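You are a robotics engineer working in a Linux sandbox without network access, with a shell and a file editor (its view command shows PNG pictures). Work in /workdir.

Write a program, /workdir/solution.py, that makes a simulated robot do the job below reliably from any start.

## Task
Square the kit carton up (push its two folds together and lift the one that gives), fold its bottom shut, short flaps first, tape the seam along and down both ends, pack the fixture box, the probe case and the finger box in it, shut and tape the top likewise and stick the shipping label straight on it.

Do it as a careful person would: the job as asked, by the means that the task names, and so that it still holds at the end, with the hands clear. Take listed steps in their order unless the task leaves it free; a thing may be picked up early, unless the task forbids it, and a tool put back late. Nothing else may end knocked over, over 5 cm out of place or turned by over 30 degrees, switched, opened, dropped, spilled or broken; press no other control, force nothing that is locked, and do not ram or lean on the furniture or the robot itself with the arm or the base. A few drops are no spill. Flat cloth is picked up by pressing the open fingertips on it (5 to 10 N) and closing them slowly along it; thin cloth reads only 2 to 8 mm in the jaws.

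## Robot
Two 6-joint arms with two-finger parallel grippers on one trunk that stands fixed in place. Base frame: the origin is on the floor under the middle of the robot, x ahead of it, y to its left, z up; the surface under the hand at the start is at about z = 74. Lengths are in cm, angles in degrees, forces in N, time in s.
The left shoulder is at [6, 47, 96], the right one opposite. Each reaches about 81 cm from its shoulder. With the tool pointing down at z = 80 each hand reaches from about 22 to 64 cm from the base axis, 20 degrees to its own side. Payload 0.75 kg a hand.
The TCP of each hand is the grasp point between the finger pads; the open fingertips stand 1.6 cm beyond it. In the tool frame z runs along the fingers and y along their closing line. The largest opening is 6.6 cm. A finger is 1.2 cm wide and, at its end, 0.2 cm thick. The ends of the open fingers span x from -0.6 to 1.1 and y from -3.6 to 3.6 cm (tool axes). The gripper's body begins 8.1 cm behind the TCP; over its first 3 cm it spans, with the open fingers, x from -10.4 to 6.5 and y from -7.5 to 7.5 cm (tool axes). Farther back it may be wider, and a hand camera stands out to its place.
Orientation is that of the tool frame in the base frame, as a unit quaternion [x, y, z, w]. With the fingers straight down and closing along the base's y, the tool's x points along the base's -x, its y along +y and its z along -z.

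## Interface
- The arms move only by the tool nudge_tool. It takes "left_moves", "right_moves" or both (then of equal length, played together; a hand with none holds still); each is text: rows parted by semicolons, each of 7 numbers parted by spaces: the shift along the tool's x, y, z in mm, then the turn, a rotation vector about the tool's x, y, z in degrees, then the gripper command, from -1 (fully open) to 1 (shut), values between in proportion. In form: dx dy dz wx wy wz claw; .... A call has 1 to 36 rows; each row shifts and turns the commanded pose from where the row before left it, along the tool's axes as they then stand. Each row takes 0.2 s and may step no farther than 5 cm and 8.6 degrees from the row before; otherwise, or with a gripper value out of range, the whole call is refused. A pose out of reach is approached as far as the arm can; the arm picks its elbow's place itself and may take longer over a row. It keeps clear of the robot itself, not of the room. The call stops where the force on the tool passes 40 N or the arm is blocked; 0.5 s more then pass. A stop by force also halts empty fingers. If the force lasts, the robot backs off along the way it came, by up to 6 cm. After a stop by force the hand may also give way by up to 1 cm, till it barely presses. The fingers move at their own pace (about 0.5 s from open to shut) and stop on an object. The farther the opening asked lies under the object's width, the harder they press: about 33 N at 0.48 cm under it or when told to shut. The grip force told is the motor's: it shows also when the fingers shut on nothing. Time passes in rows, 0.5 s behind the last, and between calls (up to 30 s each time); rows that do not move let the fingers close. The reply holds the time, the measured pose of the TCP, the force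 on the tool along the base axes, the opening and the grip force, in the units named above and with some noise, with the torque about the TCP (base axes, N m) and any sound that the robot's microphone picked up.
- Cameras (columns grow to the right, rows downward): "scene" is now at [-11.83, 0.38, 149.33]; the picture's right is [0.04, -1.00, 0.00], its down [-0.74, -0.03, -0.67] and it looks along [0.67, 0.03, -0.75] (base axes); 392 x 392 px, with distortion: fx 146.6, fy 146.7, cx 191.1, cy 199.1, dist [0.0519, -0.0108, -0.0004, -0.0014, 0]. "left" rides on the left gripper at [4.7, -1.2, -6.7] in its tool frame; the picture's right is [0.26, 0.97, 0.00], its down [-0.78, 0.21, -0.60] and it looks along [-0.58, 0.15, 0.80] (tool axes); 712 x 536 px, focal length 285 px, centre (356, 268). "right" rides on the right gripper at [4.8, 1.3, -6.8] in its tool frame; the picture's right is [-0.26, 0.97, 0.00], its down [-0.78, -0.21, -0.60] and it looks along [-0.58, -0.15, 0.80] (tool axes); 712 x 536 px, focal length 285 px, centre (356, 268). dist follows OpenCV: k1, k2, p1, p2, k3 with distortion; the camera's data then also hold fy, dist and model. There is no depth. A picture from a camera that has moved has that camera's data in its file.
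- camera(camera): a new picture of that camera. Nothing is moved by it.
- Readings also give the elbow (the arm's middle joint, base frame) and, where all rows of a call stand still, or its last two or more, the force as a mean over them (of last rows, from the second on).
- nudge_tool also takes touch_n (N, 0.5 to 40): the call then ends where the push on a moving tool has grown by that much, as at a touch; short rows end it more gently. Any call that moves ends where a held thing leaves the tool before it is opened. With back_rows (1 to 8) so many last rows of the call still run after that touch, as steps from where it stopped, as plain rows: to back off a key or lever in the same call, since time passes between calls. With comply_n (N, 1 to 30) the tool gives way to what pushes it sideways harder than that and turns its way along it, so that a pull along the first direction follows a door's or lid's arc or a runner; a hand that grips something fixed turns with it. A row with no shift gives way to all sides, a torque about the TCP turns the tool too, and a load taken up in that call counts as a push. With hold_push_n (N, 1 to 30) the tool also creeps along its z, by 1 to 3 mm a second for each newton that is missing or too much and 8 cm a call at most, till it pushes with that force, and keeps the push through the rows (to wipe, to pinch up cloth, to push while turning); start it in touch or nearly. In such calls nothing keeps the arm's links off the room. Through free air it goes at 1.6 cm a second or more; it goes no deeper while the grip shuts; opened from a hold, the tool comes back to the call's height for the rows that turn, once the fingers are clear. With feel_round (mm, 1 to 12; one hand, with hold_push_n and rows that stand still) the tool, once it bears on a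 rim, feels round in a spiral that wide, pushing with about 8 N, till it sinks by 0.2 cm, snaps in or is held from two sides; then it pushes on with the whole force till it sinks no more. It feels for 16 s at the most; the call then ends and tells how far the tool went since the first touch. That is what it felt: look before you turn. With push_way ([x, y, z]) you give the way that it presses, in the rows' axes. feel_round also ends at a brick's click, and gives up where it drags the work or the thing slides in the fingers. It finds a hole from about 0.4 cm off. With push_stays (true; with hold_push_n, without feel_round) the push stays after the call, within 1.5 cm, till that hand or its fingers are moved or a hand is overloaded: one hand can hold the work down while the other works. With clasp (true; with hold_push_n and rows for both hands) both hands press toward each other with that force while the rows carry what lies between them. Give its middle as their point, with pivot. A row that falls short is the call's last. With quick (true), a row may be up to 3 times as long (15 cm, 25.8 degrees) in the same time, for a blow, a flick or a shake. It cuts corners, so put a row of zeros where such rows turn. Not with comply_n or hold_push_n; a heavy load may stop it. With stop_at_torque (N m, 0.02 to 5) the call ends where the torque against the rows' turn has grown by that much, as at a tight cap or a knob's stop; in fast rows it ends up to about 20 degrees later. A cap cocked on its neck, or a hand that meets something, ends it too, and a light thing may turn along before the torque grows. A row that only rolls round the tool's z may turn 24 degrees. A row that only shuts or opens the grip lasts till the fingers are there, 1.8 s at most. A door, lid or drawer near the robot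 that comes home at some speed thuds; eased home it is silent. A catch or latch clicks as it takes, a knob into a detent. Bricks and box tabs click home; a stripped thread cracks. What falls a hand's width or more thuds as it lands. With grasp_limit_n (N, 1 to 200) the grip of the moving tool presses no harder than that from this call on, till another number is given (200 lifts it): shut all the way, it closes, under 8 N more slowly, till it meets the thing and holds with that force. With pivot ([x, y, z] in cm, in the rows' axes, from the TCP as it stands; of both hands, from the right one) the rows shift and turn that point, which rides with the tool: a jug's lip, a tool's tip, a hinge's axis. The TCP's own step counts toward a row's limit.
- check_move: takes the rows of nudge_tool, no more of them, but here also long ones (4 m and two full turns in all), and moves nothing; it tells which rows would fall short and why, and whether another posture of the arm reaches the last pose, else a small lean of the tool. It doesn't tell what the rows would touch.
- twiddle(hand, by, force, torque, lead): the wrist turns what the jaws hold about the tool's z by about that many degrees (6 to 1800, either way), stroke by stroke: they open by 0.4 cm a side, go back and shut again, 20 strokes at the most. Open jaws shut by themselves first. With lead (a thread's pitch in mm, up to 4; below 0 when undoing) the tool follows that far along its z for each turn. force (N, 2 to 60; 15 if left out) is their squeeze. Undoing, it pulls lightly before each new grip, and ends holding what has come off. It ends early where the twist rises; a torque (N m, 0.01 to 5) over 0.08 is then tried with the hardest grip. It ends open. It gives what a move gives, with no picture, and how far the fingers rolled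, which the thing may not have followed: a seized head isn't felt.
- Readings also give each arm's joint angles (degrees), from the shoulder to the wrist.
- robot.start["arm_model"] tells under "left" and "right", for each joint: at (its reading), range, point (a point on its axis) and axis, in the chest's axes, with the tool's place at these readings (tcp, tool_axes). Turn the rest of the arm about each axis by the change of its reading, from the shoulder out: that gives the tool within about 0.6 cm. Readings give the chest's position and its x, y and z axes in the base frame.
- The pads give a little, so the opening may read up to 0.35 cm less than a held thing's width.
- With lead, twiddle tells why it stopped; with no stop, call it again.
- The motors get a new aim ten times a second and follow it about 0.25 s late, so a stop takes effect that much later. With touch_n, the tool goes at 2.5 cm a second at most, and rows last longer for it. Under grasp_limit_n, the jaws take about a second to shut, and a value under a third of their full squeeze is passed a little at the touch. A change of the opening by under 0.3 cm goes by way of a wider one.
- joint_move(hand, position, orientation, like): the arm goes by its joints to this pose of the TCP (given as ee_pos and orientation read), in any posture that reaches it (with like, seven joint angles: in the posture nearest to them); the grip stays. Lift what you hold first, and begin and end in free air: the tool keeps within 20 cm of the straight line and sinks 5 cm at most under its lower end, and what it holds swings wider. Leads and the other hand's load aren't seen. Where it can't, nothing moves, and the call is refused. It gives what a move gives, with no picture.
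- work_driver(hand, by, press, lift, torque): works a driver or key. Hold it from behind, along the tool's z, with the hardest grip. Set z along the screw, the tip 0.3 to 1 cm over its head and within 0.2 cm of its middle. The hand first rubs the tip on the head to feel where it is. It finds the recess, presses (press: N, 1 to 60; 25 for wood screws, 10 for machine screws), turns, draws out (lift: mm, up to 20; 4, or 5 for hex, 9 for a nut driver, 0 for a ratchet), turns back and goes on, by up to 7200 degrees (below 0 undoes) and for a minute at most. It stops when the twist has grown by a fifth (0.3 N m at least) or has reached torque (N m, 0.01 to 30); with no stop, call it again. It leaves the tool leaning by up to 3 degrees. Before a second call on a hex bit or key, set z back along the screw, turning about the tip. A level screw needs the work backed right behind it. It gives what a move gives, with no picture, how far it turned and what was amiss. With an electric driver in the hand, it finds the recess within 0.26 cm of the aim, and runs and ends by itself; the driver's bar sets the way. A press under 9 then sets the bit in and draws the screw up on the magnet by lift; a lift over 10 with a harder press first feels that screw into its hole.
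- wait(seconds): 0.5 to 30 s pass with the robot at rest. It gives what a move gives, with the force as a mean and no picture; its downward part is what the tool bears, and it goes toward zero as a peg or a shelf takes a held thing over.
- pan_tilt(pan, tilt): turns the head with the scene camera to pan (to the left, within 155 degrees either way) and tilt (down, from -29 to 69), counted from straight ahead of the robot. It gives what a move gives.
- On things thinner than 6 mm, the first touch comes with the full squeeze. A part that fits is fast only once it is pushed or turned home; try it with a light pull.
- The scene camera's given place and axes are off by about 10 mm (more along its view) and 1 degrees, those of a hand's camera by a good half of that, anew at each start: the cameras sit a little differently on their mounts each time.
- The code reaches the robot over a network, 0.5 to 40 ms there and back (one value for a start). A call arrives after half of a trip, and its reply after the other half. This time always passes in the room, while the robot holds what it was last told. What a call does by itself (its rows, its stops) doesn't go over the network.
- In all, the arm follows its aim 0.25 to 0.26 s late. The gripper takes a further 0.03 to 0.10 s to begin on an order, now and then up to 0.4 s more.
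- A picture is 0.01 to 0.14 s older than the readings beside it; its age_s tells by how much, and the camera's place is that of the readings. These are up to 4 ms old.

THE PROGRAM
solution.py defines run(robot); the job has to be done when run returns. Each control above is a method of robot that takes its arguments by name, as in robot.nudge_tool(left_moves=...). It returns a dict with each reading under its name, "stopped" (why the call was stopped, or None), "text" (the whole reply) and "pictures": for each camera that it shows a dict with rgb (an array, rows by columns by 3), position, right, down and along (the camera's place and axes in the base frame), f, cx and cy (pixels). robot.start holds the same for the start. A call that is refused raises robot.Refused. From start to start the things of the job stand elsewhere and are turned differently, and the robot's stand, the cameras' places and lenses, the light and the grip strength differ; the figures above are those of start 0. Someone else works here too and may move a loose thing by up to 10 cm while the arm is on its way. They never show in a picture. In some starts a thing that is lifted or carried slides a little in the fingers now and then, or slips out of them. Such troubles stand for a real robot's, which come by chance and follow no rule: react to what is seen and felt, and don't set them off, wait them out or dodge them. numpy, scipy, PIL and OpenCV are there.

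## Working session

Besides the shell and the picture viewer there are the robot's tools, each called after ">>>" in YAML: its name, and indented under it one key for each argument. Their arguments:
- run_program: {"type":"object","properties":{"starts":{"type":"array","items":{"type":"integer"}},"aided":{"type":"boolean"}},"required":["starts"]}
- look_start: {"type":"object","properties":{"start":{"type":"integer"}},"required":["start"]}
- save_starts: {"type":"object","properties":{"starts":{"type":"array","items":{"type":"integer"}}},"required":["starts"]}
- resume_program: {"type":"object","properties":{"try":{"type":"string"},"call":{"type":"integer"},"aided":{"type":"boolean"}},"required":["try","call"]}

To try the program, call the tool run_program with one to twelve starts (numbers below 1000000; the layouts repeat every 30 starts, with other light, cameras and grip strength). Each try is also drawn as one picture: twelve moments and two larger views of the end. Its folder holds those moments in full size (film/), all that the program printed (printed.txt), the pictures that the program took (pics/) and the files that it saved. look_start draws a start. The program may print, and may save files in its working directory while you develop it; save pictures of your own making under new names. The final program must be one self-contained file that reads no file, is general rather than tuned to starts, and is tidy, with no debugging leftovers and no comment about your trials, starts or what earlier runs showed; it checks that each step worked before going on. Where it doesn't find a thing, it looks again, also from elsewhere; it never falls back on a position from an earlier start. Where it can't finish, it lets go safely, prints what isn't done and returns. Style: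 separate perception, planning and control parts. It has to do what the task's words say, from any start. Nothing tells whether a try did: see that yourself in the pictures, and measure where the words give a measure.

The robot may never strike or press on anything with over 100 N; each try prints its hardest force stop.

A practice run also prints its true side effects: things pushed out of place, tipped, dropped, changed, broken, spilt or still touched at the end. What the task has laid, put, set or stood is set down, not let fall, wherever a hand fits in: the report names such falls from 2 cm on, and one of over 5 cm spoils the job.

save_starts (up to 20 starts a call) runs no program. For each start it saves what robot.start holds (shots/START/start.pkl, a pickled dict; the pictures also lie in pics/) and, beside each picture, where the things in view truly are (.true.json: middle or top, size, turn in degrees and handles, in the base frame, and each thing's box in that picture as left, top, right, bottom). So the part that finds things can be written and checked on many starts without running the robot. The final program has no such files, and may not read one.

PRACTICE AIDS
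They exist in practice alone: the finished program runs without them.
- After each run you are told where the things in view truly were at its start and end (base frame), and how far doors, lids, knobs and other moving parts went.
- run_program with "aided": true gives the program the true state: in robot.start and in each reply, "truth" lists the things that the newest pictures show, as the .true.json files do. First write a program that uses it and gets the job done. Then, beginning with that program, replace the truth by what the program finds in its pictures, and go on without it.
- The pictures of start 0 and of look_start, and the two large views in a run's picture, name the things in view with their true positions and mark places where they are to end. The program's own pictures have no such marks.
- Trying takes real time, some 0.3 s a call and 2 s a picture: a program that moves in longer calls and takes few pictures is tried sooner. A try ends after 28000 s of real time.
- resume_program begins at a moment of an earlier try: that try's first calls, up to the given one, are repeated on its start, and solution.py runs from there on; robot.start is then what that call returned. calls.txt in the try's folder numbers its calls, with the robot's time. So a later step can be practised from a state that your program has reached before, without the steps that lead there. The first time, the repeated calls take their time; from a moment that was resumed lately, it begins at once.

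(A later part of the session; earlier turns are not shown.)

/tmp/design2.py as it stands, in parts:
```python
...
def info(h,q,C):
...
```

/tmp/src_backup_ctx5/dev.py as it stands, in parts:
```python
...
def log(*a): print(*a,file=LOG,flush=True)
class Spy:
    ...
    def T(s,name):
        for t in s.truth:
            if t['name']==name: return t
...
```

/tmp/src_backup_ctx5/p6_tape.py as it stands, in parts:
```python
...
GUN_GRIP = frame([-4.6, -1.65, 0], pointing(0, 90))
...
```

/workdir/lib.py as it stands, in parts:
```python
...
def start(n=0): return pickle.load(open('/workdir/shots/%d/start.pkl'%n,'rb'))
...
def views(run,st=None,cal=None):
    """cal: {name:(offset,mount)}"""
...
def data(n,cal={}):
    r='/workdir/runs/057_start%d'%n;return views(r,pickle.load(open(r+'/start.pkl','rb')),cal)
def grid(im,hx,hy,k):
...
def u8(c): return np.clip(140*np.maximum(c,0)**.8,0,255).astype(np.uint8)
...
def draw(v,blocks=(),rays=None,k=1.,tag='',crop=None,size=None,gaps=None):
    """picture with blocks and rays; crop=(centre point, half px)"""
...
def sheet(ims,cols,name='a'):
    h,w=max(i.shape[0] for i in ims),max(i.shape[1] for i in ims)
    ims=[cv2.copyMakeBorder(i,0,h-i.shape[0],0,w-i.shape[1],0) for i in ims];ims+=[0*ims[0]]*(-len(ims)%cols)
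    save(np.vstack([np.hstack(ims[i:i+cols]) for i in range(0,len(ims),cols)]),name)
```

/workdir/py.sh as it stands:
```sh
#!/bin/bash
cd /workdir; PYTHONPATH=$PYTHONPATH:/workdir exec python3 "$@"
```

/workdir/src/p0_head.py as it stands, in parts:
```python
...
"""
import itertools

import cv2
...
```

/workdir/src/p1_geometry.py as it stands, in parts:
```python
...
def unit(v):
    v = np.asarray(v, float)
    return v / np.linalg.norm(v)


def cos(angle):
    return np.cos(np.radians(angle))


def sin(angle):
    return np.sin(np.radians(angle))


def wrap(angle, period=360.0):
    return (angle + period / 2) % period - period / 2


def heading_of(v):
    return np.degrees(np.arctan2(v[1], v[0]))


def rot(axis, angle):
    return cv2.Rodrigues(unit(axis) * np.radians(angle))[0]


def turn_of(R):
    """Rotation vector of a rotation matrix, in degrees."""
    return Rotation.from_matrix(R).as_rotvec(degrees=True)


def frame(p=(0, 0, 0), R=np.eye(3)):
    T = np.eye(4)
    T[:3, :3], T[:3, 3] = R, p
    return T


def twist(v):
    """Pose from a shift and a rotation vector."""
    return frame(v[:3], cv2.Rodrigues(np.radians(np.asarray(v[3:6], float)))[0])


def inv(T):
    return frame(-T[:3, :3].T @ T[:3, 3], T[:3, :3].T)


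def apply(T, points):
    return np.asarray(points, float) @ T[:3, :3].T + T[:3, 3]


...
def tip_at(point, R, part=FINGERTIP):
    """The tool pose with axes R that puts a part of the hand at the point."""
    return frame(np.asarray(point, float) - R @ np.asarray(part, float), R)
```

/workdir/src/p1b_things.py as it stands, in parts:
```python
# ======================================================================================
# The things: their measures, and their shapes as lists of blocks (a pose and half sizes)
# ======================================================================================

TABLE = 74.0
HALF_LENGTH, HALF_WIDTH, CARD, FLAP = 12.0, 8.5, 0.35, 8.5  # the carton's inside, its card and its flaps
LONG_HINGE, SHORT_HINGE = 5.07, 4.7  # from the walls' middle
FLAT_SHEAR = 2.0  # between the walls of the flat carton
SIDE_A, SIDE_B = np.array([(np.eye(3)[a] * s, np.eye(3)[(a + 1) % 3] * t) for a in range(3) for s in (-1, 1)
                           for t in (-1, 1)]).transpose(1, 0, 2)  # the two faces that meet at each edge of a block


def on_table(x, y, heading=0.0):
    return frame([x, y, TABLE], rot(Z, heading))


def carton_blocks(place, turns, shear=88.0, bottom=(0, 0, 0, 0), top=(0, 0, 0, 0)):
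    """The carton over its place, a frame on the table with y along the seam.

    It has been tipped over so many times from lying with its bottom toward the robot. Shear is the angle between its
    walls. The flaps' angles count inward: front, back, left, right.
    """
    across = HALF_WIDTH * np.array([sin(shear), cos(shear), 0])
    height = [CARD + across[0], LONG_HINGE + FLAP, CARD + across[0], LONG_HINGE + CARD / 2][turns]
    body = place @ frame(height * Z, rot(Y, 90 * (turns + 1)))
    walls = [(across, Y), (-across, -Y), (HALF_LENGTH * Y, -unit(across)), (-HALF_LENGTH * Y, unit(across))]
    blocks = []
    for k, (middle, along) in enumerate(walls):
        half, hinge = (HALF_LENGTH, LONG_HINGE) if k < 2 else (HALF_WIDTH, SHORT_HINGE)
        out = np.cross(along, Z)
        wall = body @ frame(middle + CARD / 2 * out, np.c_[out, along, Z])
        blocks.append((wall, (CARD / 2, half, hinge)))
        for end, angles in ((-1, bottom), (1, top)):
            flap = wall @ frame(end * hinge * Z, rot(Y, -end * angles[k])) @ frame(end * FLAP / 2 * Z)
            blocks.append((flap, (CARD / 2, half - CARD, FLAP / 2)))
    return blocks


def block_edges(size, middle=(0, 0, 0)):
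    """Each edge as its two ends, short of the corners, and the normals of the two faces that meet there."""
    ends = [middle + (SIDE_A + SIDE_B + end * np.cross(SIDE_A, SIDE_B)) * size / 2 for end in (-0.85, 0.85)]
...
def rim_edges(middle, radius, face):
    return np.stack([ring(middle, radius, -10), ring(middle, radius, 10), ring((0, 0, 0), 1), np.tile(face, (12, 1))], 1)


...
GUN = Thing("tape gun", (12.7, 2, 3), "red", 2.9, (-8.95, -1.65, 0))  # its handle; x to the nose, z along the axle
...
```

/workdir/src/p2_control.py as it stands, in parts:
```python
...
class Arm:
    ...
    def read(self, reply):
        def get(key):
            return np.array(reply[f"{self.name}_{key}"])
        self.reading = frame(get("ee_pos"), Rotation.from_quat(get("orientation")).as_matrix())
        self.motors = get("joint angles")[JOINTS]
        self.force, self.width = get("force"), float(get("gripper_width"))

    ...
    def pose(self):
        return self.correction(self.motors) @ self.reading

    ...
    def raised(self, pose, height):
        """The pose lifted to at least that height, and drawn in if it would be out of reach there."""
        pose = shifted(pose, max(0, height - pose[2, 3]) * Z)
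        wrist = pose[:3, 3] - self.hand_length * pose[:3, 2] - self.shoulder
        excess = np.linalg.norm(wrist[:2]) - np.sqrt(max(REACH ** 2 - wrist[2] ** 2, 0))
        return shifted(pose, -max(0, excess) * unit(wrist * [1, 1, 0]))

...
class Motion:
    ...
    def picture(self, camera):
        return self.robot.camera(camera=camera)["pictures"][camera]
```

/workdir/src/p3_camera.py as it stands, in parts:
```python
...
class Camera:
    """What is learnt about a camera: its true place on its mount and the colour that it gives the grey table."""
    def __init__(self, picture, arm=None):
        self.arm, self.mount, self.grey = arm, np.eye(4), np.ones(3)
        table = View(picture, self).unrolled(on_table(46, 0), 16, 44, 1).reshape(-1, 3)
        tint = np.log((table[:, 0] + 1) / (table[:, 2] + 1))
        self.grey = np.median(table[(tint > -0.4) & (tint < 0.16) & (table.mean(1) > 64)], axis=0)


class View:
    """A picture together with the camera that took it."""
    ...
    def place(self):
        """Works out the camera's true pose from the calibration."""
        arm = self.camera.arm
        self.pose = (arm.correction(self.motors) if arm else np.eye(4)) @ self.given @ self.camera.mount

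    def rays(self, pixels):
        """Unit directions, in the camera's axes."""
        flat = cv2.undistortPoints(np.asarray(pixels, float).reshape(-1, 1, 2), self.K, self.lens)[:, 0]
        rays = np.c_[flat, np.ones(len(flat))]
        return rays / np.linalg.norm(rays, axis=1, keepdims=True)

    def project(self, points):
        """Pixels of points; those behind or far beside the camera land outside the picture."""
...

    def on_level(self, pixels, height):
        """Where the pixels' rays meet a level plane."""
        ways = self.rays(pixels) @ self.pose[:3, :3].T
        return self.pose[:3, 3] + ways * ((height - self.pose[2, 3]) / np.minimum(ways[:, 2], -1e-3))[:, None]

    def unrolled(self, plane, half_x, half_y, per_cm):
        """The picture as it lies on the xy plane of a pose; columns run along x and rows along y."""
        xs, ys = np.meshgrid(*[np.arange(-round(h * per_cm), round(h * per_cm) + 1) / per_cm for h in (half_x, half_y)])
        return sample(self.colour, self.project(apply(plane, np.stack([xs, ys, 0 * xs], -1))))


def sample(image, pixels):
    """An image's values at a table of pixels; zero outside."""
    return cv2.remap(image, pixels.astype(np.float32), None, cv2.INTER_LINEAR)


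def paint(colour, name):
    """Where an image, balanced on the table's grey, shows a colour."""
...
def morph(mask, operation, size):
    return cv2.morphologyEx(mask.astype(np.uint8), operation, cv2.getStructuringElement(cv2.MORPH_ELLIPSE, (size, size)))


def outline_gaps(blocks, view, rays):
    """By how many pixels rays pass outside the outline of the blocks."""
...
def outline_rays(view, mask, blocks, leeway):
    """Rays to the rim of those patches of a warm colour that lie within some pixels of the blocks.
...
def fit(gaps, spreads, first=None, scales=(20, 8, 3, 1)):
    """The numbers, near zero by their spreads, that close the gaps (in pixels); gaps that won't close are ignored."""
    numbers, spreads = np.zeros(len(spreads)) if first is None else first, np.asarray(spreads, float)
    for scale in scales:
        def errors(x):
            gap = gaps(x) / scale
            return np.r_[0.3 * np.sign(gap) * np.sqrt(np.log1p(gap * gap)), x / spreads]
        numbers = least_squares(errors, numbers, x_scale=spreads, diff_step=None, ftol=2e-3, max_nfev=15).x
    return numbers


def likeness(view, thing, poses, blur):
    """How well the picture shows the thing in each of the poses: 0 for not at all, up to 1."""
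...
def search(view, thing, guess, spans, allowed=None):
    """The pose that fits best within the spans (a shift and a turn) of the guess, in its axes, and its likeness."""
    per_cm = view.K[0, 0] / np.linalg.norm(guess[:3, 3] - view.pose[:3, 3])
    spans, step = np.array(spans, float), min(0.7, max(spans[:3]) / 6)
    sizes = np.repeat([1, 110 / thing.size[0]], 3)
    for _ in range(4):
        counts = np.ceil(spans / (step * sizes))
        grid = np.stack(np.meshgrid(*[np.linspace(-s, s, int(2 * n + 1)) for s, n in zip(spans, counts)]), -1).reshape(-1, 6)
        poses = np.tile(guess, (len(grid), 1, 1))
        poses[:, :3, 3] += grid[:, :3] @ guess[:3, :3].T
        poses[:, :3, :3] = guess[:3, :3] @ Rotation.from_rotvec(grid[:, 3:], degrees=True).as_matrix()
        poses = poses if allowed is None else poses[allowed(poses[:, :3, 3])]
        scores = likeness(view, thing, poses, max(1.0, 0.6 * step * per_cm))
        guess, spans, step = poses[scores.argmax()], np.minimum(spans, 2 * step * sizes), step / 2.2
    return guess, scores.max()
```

View /workdir/v/a.png

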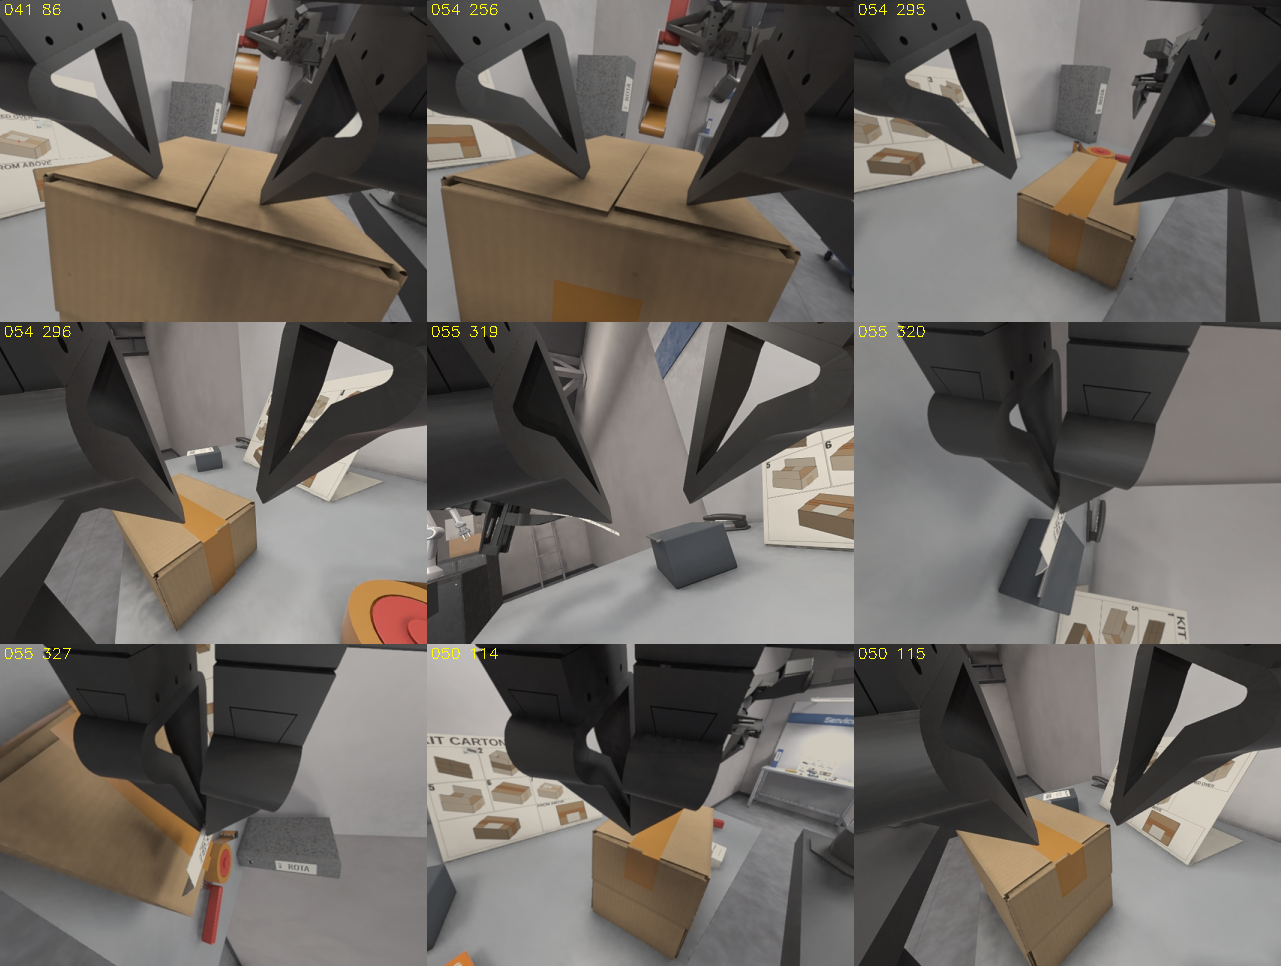

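```bash
cd /workdir && grep -h "in hand" runs/041_start0/log.txt runs/054_start0/log.txt; cat > /tmp/s11.py <<'E'
from lib import *
ims=[]
GUN.edges=np.concatenate([GUN.edges]+[rim_edges((13.9,-5.1,2.4*s),1.2,s*Z) for s in (1,-1)])
for r in ('041','054'):
    v=[v for v in views('runs/%s_start0'%r) if v.info['cam'][0]=='l'][0]
    G=v.info['pose']['right']@inv(GUN_GRIP);GUN.spots={'amber':np.array([[3.6+5.4*cos(a),.9+5.4*sin(a),z] for a in (-60,-90,-120) for z in (-1.5,0,1.5)])}
    P,s=search(v,GUN,G,[1.5,0,2,0,10,0]);E=inv(G)@P;print(s,E[:3,3],turn_of(E[:3,:3]),v.T.get('red tape gun'),P[:3,3],np.degrees(np.arccos(P[2,2])))
    im=draw(v,crop=(P[:3,3],120),size=720);ims.append(im.copy());c=v.project(P[:3,3])
    for e in GUN.edges:
        eye=apply(inv(P),v.pose[:3,3])
        if ((eye-e[0])@e[2:].T>0).any():
            p=719-((v.project(apply(P,e[:2]))-c+120+.5)*3-.5);cv2.line(im,tuple(p[0].astype(int)),tuple(p[1].astype(int)),(0,255,0),1)
    ims[-1]=im
v=data(14,pickle.load(open('/tmp/cal14.pkl','rb')))[25];t=v.T['red tape gun'];F=pickle.load(open('/tmp/shift14.pkl','rb'))@frame(t['centre'],rot(Z,t['yaw']))
ims.append(grid(u8(v.unrolled(F@frame([0,0,2.4]),18,9,20)),18,9,20))
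sheet(ims,2)
E
./py.sh /tmp/s11.py
```

```text
   in hand: pivot 1.0 shift [-0.41 -0.04 -0.15] yaw -62.0
   in hand: pivot 2.2 shift [-0.03  0.01 -0.16] yaw -47.0
0.5558815724034272 [-0.49  0.   -0.06] [0.   0.29 0.  ] {'name': 'red tape gun', 'centre': [50.5, -29.2, 109.8], 'size': [30.7, 12.5, 5.8], 'yaw': -62.0, 'tilt': 91, 'foot_top_z': [94.0, 125.6], 'handles': [[49.6, -27.0, 119.0]]} [ 50.36 -29.29 109.89] 90.26979713390247
0.5720011370330583 [ 0.1   0.   -0.14] [0.   1.98 0.  ] {'name': 'red tape gun', 'centre': [47.1, -30.9, 100.9], 'size': [30.7, 12.5, 5.8], 'yaw': -47.0, 'tilt': 92, 'foot_top_z': [85.0, 116.8], 'handles': [[46.0, -28.6, 110.1]]} [ 46.92 -30.95 100.76] 91.80260362278463
```

View /workdir/v/a.png

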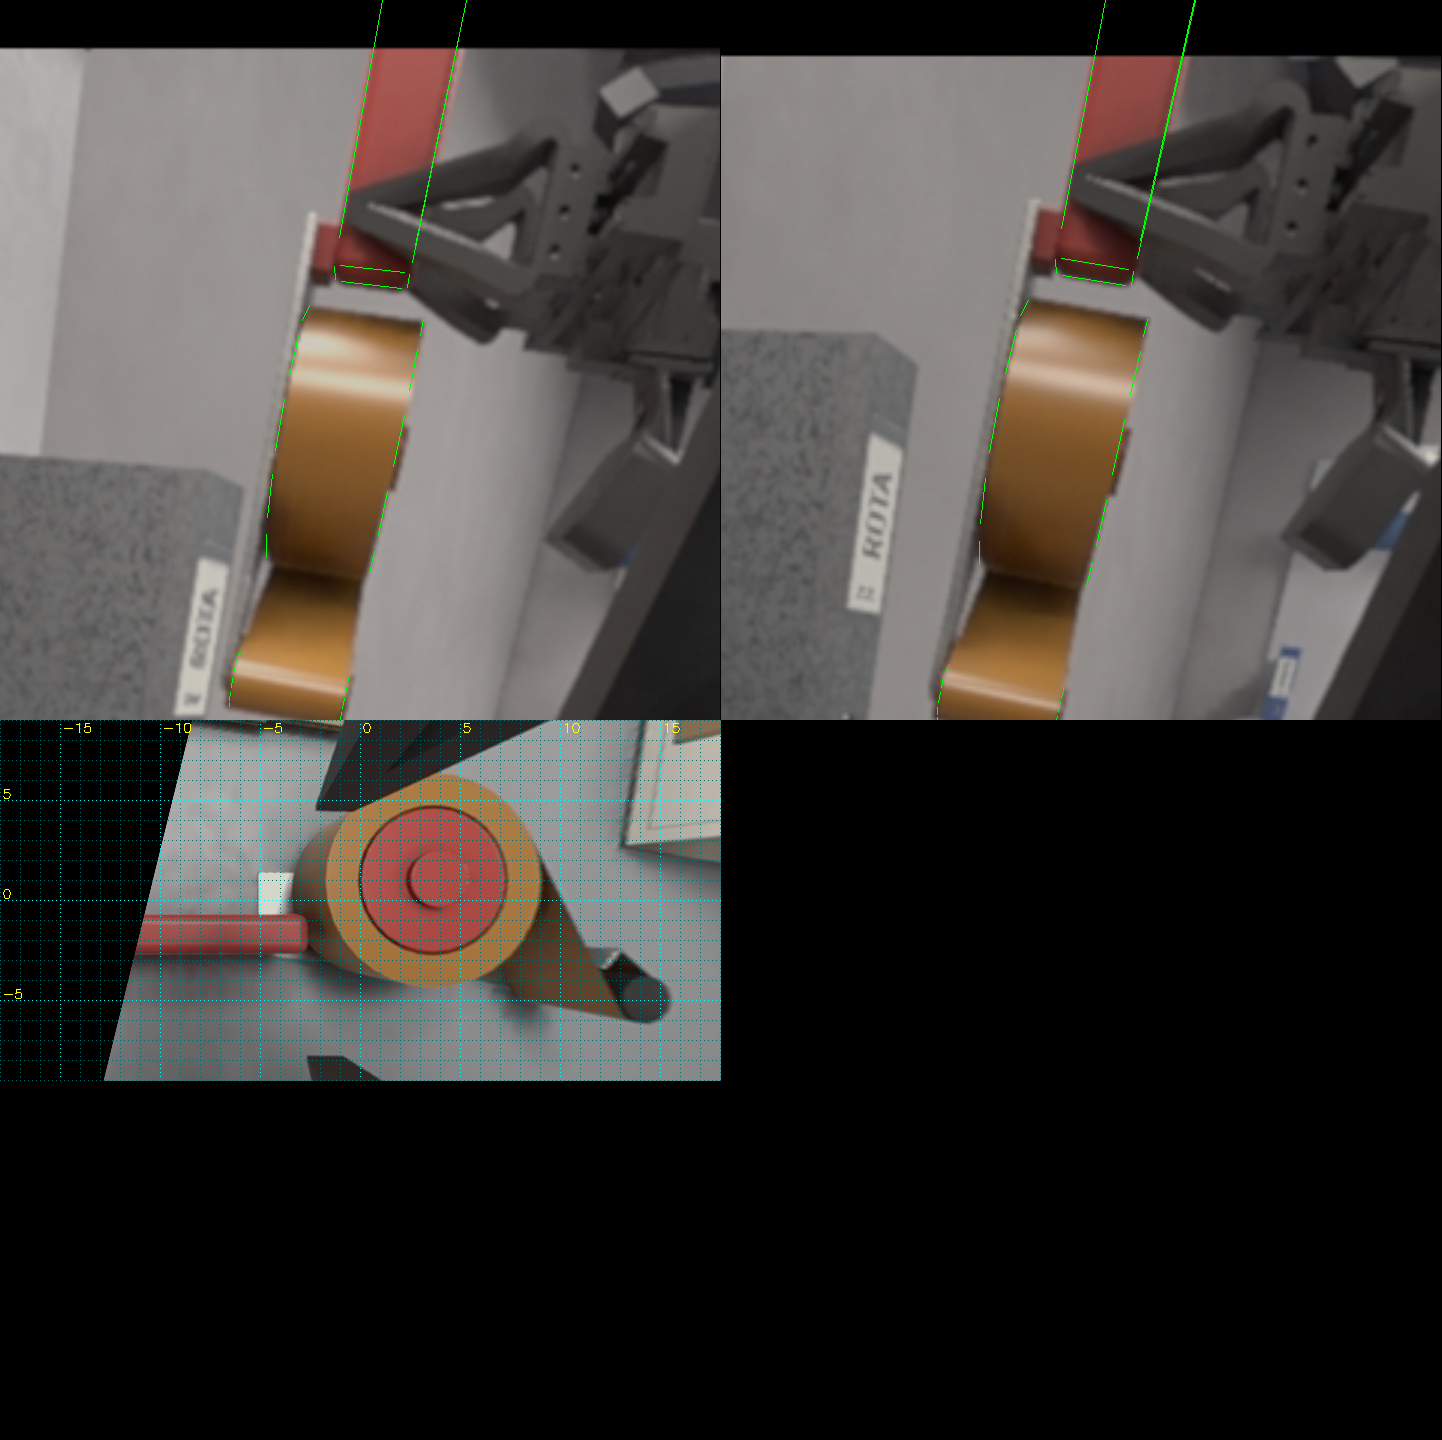

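```bash
cd /workdir
python3 - <<'E'
p='/workdir/src/p1b_things.py'
open(p,'w').write('''# ======================================================================================
# The things: their measures and shapes
# ======================================================================================

TABLE = 74.0
HALF_LENGTH, HALF_WIDTH, CARD, FLAP = 12.0, 8.5, 0.35, 8.5  # the carton's inside, its card and its flaps
LONG_HINGE, SHORT_HINGE = 5.07, 4.7  # from the walls' middle
FLOOR = 0.8  # of the upright carton, over the table
FLAT, SQUARE = 2.0, 88.0  # angles between the carton's walls
LYING, BOTTOM_UP, UPRIGHT = 0, 1, 3  # quarter turns from lying with the bottom toward the robot

# The tape gun's frame has x toward its nose and z along the roll's axle.
ROLL, ROLL_RADIUS, HALF_TAPE = np.array([3.6, 0.9, 0]), 5.43, 2.4
ROLLER, ROLLER_RADIUS, BLADE = np.array([14.15, -5.1, 0]), 1.2, np.array([12.8, -2.7, 0])
GUN_WEIGHT, GUN_MASS_CENTRE = 3.3, np.array([2.0, 0, 0])

# The two faces that meet at each edge of a block
SIDE_A, SIDE_B = np.array([(np.eye(3)[a] * s, np.eye(3)[(a + 1) % 3] * t)
                           for a in range(3) for s in (-1, 1) for t in (-1, 1)]).transpose(1, 0, 2)


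def on_table(x, y, heading=0.0):
    return frame([x, y, TABLE], rot(Z, heading))


@dataclass(frozen=True)
class Carton:
    """Where the carton stands and how it is folded."""

    place: np.ndarray  # a frame on the table under its middle, with y along the seam
    turns: int = LYING
    shear: float = FLAT
    bottom: tuple = (0, 0, 0, 0)  # the flaps' angles, counted inward: front, back, left, right
    top: tuple = (0, 0, 0, 0)

    @property
    def middle(self):
        """The height of the walls' middle over the table."""
        return {BOTTOM_UP: LONG_HINGE + FLAP, UPRIGHT: LONG_HINGE + CARD / 2}.get(self.turns, CARD + HALF_WIDTH * sin(self.shear))

    @property
    def lid(self):
        """The height of the upper flaps when they are shut."""
        return self.middle + LONG_HINGE + CARD / 2

    @property
    def upper(self):
        """The angles of the upper flaps: near, far, left, right."""
        return self.bottom if self.turns == BOTTOM_UP else (self.top[1], self.top[0], *self.top[2:])

    def folded(self, long, short):
        """The carton with its upper flaps at these angles."""
        return replace(self, **{"bottom" if self.turns == BOTTOM_UP else "top": (long, long, short, short)})

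    def changed(self, by):
        """The carton shifted along its x and y, turned, sheared and with its flaps bent by twelve numbers."""
        return Carton(self.place @ frame([by[0], by[1], 0], rot(Z, by[2])), self.turns, self.shear + by[3],
                      tuple(self.bottom + by[4:8]), tuple(self.top + by[8:12]))

    def blocks(self):
        """Its walls and flaps, each as a pose and half sizes."""
        across = HALF_WIDTH * np.array([sin(self.shear), cos(self.shear), 0])
        body = self.place @ frame(self.middle * Z, rot(Y, 90 * (self.turns + 1)))
        walls = [(across, Y), (-across, -Y), (HALF_LENGTH * Y, -unit(across)), (-HALF_LENGTH * Y, unit(across))]
        blocks = []
        for k, (middle, along) in enumerate(walls):
            half, hinge = (HALF_LENGTH, LONG_HINGE) if k < 2 else (HALF_WIDTH, SHORT_HINGE)
            out = np.array([along[1], -along[0], 0])
            wall = body @ frame(middle + CARD / 2 * out, np.array([out, along, Z]).T)
            blocks.append((wall, (CARD / 2, half, hinge)))
            for end, angles in ((-1, self.bottom), (1, self.top)):
                flap = wall @ frame(end * hinge * Z, rot(Y, -end * angles[k])) @ frame(end * FLAP / 2 * Z)
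                blocks.append((flap, (CARD / 2, half - CARD, FLAP / 2)))
        return blocks

    def holds(self, points):
        """Whether points lie over the standing carton's footprint."""
        return (abs(apply(inv(self.place), points)[..., :2]) < (HALF_WIDTH, HALF_LENGTH)).all(-1)


def block_edges(size, middle):
    """Each edge as its two ends, short of the corners, and the normals of the two faces that meet there."""
    ends = [middle + (SIDE_A + SIDE_B + end * np.cross(SIDE_A, SIDE_B)) * size / 2 for end in (-0.85, 0.85)]
    return np.stack([*ends, SIDE_A, SIDE_B], 1)


def ring(middle, radius, first=0):
    return np.add(middle, [[radius * cos(angle), radius * sin(angle), 0] for angle in range(first, first + 360, 30)])


def rim_edges(middle, radius):
    """The edges of a drum that is as wide as the tape."""
    return np.concatenate([np.stack([ring(middle + HALF_TAPE * face, radius, -10), ring(middle + HALF_TAPE * face, radius, 10),
                                     ring(0, 1), np.tile(face, (12, 1))], 1) for face in (Z, -Z)])


class Thing:
    """A loose thing as the cameras know it: its edges, spots that have a colour, and its frame's height at rest."""

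    def __init__(self, name, size, colour, height=None, middle=(0, 0, 0)):
        self.name, self.size, self.colour = name, np.array(size, float), colour
        self.height = TABLE + (size[2] / 2 if height is None else height)
        self.edges = block_edges(self.size, middle)
        spots = [[x, y, 0.5] for x in (-0.38, -0.13, 0.13, 0.38) for y in (-0.35, 0, 0.35)]
        self.spots = {colour: middle + self.size * spots}
        self.period = 360 if any(middle) else 180  # the turn after which it looks the same


PROBE_CASE = Thing("probe case", (10.5, 4.2, 2.8), "orange")
FINGER_BOX = Thing("finger box", (8, 5, 3.4), "white")
FIXTURE_BOX = Thing("fixture box", (9.5, 5.5, 4.5), "blue")
LABEL = Thing("shipping label", (11.4, 7.6, 0), "white", 7.5)
GUN = Thing("tape gun", (12.7, 2, 3), "red", 2.9, (-8.95, -1.65, 0))  # its handle, to which the drums are added
GUN.edges = np.concatenate([GUN.edges, rim_edges(ROLL, ROLL_RADIUS), rim_edges(ROLLER, ROLLER_RADIUS)])
GUN.spots = {"red": np.linspace((-13, -1.65, 0), (-3, -1.65, 0), 11), "amber": ring(ROLL + 1.7 * Z, 4.7)}


''')
p='/workdir/src/p0_head.py';s=open(p).read().replace("import itertools\n","from dataclasses import dataclass, replace\n");open(p,'w').write(s)
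p='/workdir/src/p3_camera.py';s=open(p).read()
s=s.replace("""        self.arm, self.mount, self.grey = arm, np.eye(4), np.ones(3)
        table = View(picture, self).unrolled(on_table(46, 0), 16, 44, 1).reshape(-1, 3)
""","""        self.arm, self.mount, self.grey = arm, np.eye(4), np.ones(3)
        view = View(picture, self)
        self.seat = inv(arm.reading) @ view.given if arm else None  # its pose in the tool frame
        table = view.unrolled(on_table(46, 0), 16, 44, 1).reshape(-1, 3)
""").replace(", diff_step=None","")
a=s.index("    def on_level");b=s.index("    def unrolled");s=s[:a]+s[b:]
open(p,'w').write(s)
open('/workdir/src/p4_find.py','w').write('''# ======================================================================================
# Perception: finding and checking the things
# ======================================================================================

CARTON_SPREADS = [5, 5, 8, 2] + [5] * 8
SEEN = 0.4  # the likeness from which a thing counts as found


def find_flat_carton(view):
    """The flat carton, roughly, or None."""
    card = morph(paint(view.unrolled(on_table(50, 0), 30, 50, 2), "card"), cv2.MORPH_OPEN, 13)
    for rim in cv2.findContours(card, cv2.RETR_EXTERNAL, cv2.CHAIN_APPROX_SIMPLE)[0]:
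        corners = cv2.boxPoints(cv2.minAreaRect(rim)) / 2 + [20, -50]
        across, along = sorted(np.diff(corners[:3], axis=0), key=np.linalg.norm)
        lengths = np.linalg.norm([across, along], axis=1)
        if abs(lengths - [2 * (LONG_HINGE + FLAP), 2 * (HALF_LENGTH + HALF_WIDTH)]).max() < 4:
            return Carton(on_table(*corners.mean(0), wrap(heading_of(along) - 90, 180)))
    return None


def fit_outline(views, model, spreads, leeway):
    """Fits numbers from which a model gives the carton, within a leeway in cm.

    Gives that carton and, for each view that shows enough of it, the share of its outline that fits.
    """
    def gaps(x):
        blocks = model(x).blocks()
        return [outline_gaps(blocks, view, rim) for view, rim in zip(views, rims)]
    numbers = np.zeros(len(spreads))
    for near, scales in ((leeway, (30, 10, 3)), (1, (2, 1))):
        carton = model(numbers)
        rims = [outline_rays(view, paint(view.colour, "card"), carton.blocks(), near * view.pixels_per_cm(carton.place))
                for view in views]
        numbers = fit(lambda x: np.concatenate(gaps(x)), spreads, numbers, scales)
    return model(numbers), [np.mean(abs(gap) < 2.5) for gap in gaps(numbers) if len(gap) > 25] or [0.0]


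def calibrate(views, flat):
    """Finds the joints' offsets, the arms' lean and the cameras' mounts with which all views agree on the flat carton."""
    def model(x):
        for camera, own in zip(cameras, x[3:].reshape(-1, 14)):
            camera.mount = twist(own[:6])
            if camera.arm:
                foot = frame(camera.arm.shoulder)
                camera.arm.offset, camera.arm.lean = own[6:12], foot @ twist([0, 0, 0, *own[12:], 0]) @ inv(foot)
        for view in views:
            view.place()
        return flat.changed(np.r_[x[:3], np.zeros(9)])
    cameras, spreads = list(dict.fromkeys(view.camera for view in views)), [3, 3, 3]
    for camera in cameras:
        spreads += [0.4, 0.4, 1, 0.5, 0.5, 0.5] + [3] * 6 + [0.4] * 2 if camera.arm else [1, 1, 2] + [1] * 11
    return fit_outline(views, model, spreads, 6)


def fit_carton(views, guesses, leeway=6):
    """The carton that, starting from one of the guesses, fits the views best, and the share of its outline that fits."""
    fits = [fit_outline(views, guess.changed, CARTON_SPREADS, leeway) for guess in guesses]
    return max(((carton, np.mean(shares)) for carton, shares in fits), key=lambda found: found[1])


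def find_thing(view, thing, middle, span, allowed=None):
    """A thing that lies level, within a span (x, y) of a point: its pose, with x away from the robot, and its likeness."""
    pose, score = search(view, thing, frame(middle), [*span, 0, 0, 0, thing.period / 2], allowed)
    return frame(pose[:3, 3], rot(Z, wrap(heading_of(pose[:3, 0]), thing.period))), score


def agree(thing, A, B, within):
    """Whether two level poses of a thing are much the same."""
    turn = wrap(heading_of(A[:3, 0]) - heading_of(B[:3, 0]), thing.period)
    return np.linalg.norm(A[:3, 3] - B[:3, 3]) < within and abs(turn) < 8 * within


def tape_shows(views, carton):
    """The shares of the right end, the seam and the left end on which tape is seen."""
    end, lid, shares = HALF_LENGTH + CARD, carton.lid, []
    for first, last, normal in (((-end, lid - 1), (-end, lid - 3), -Y), ((1 - end, lid), (end - 1, lid), Z),
                                ((end, lid - 1), (end, lid - 3), Y)):
        points = apply(carton.place, [[[x, y, z] for x in (-1, 1, -5.5, 5.5)] for y, z in np.linspace(first, last, 12)])
        taped = np.zeros((12, 2), bool)
        for view in views:
            if (view.pose[:3, 3] - points[0, 0]) @ carton.place[:3, :3] @ normal > 0:
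                colour = sample(cv2.GaussianBlur(view.colour, (0, 0), 1), view.project(points)) + 0.02
                warmth = np.log(colour[..., 0] / colour[..., 2])
                taped |= warmth[:, :2] > np.maximum(warmth[:, 2:].max(1, keepdims=True), 0.45) + 0.12
        shares.append(taped.mean())
    return shares


class Sight:
    """The robot's cameras."""

    def __init__(self, motion):
        self.motion = motion
        self.cameras = {name: Camera(picture, motion.arms.get(name)) for name, picture in motion.robot.start["pictures"].items()}

    def view(self, name):
        return View(self.motion.picture(name), self.cameras[name])

    def viewpoint(self, arm, target, R, distance):
        """The tool pose with axes R from which the hand's camera sees the target clear of the fingers."""
        seat = self.cameras[arm.name].seat
        return arm.raised(tip_at(target, R, apply(seat, distance * unit([0, -0.3, 1]))), TABLE)


''')
p='/workdir/src/p3_camera.py';s=open(p).read()
s=s.replace("    def rays(self","""    def pixels_per_cm(self, pose):
        return self.K[0, 0] / np.linalg.norm(pose[:3, 3] - self.pose[:3, 3])

    def rays(self""").replace("    per_cm = view.K[0, 0] / np.linalg.norm(guess[:3, 3] - view.pose[:3, 3])\n","").replace("0.6 * step * per_cm","0.6 * step * view.pixels_per_cm(guess)")
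open(p,'w').write(s)
E
cat > /tmp/s12.py <<'E'
from lib import *
ims=[]
for r,ns,C in (('054',(295,296),Carton(on_table(40,-11,15),3,88,(90,)*4,(90,)*4)),('050',(114,115),Carton(on_table(42,-8,20),1,88,(90,)*4))):
    V=[v for v in views('runs/%s_start0'%r) if v.info['n'] in ns];t0=time.time()
    c,s=fit_carton(V,[C]);print(s,time.time()-t0,c.place[:2,3],heading_of(c.place[:3,0]),c.shear,np.array(c.bottom),np.array(c.top),tape_shows(V,c))
    print([(k[10:],t['centre'],t.get('axis')) for k,t in V[0].T.items() if k in('kit carton','kit carton back wall','kit carton front top flap')])
    for v in V:
        R=outline_rays(v,paint(v.colour,'card'),c.blocks(),10);ims.append(draw(v,c.blocks(),R,.8,gaps=outline_gaps(c.blocks(),v,R)))
sheet(ims,2)
E
./py.sh /tmp/s12.py
```

```text
0.43759919203578124 0.3260612487792969 [ 40.84 -11.03] 17.12089614765909 87.66952870348855 [90.67 90.   89.98 90.  ] [87.18 89.95 90.14 90.48] [np.float64(1.0), np.float64(1.0), np.float64(1.0)]
[('', [49.0, -8.2, 79.2], None), (' front top flap', [44.9, -9.5, 84.3], [0.29, -0.96, 0.0]), (' back wall', [32.6, -13.9, 79.2], [0.0, 0.0, -1.0])]
0.7018036023887497 0.2502710819244385 [42.31 -8.07] 19.95929689184525 88.39884599943332 [90.02 85.21 90.09 90.68] [1.91 0.32 1.21 2.18] [np.float64(1.0), np.float64(0.875), np.float64(1.0)]
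[('', [34.0, -10.5, 87.6], None), (' back wall', [50.6, -5.2, 87.6], [0.0, 0.0, 1.0])]
```

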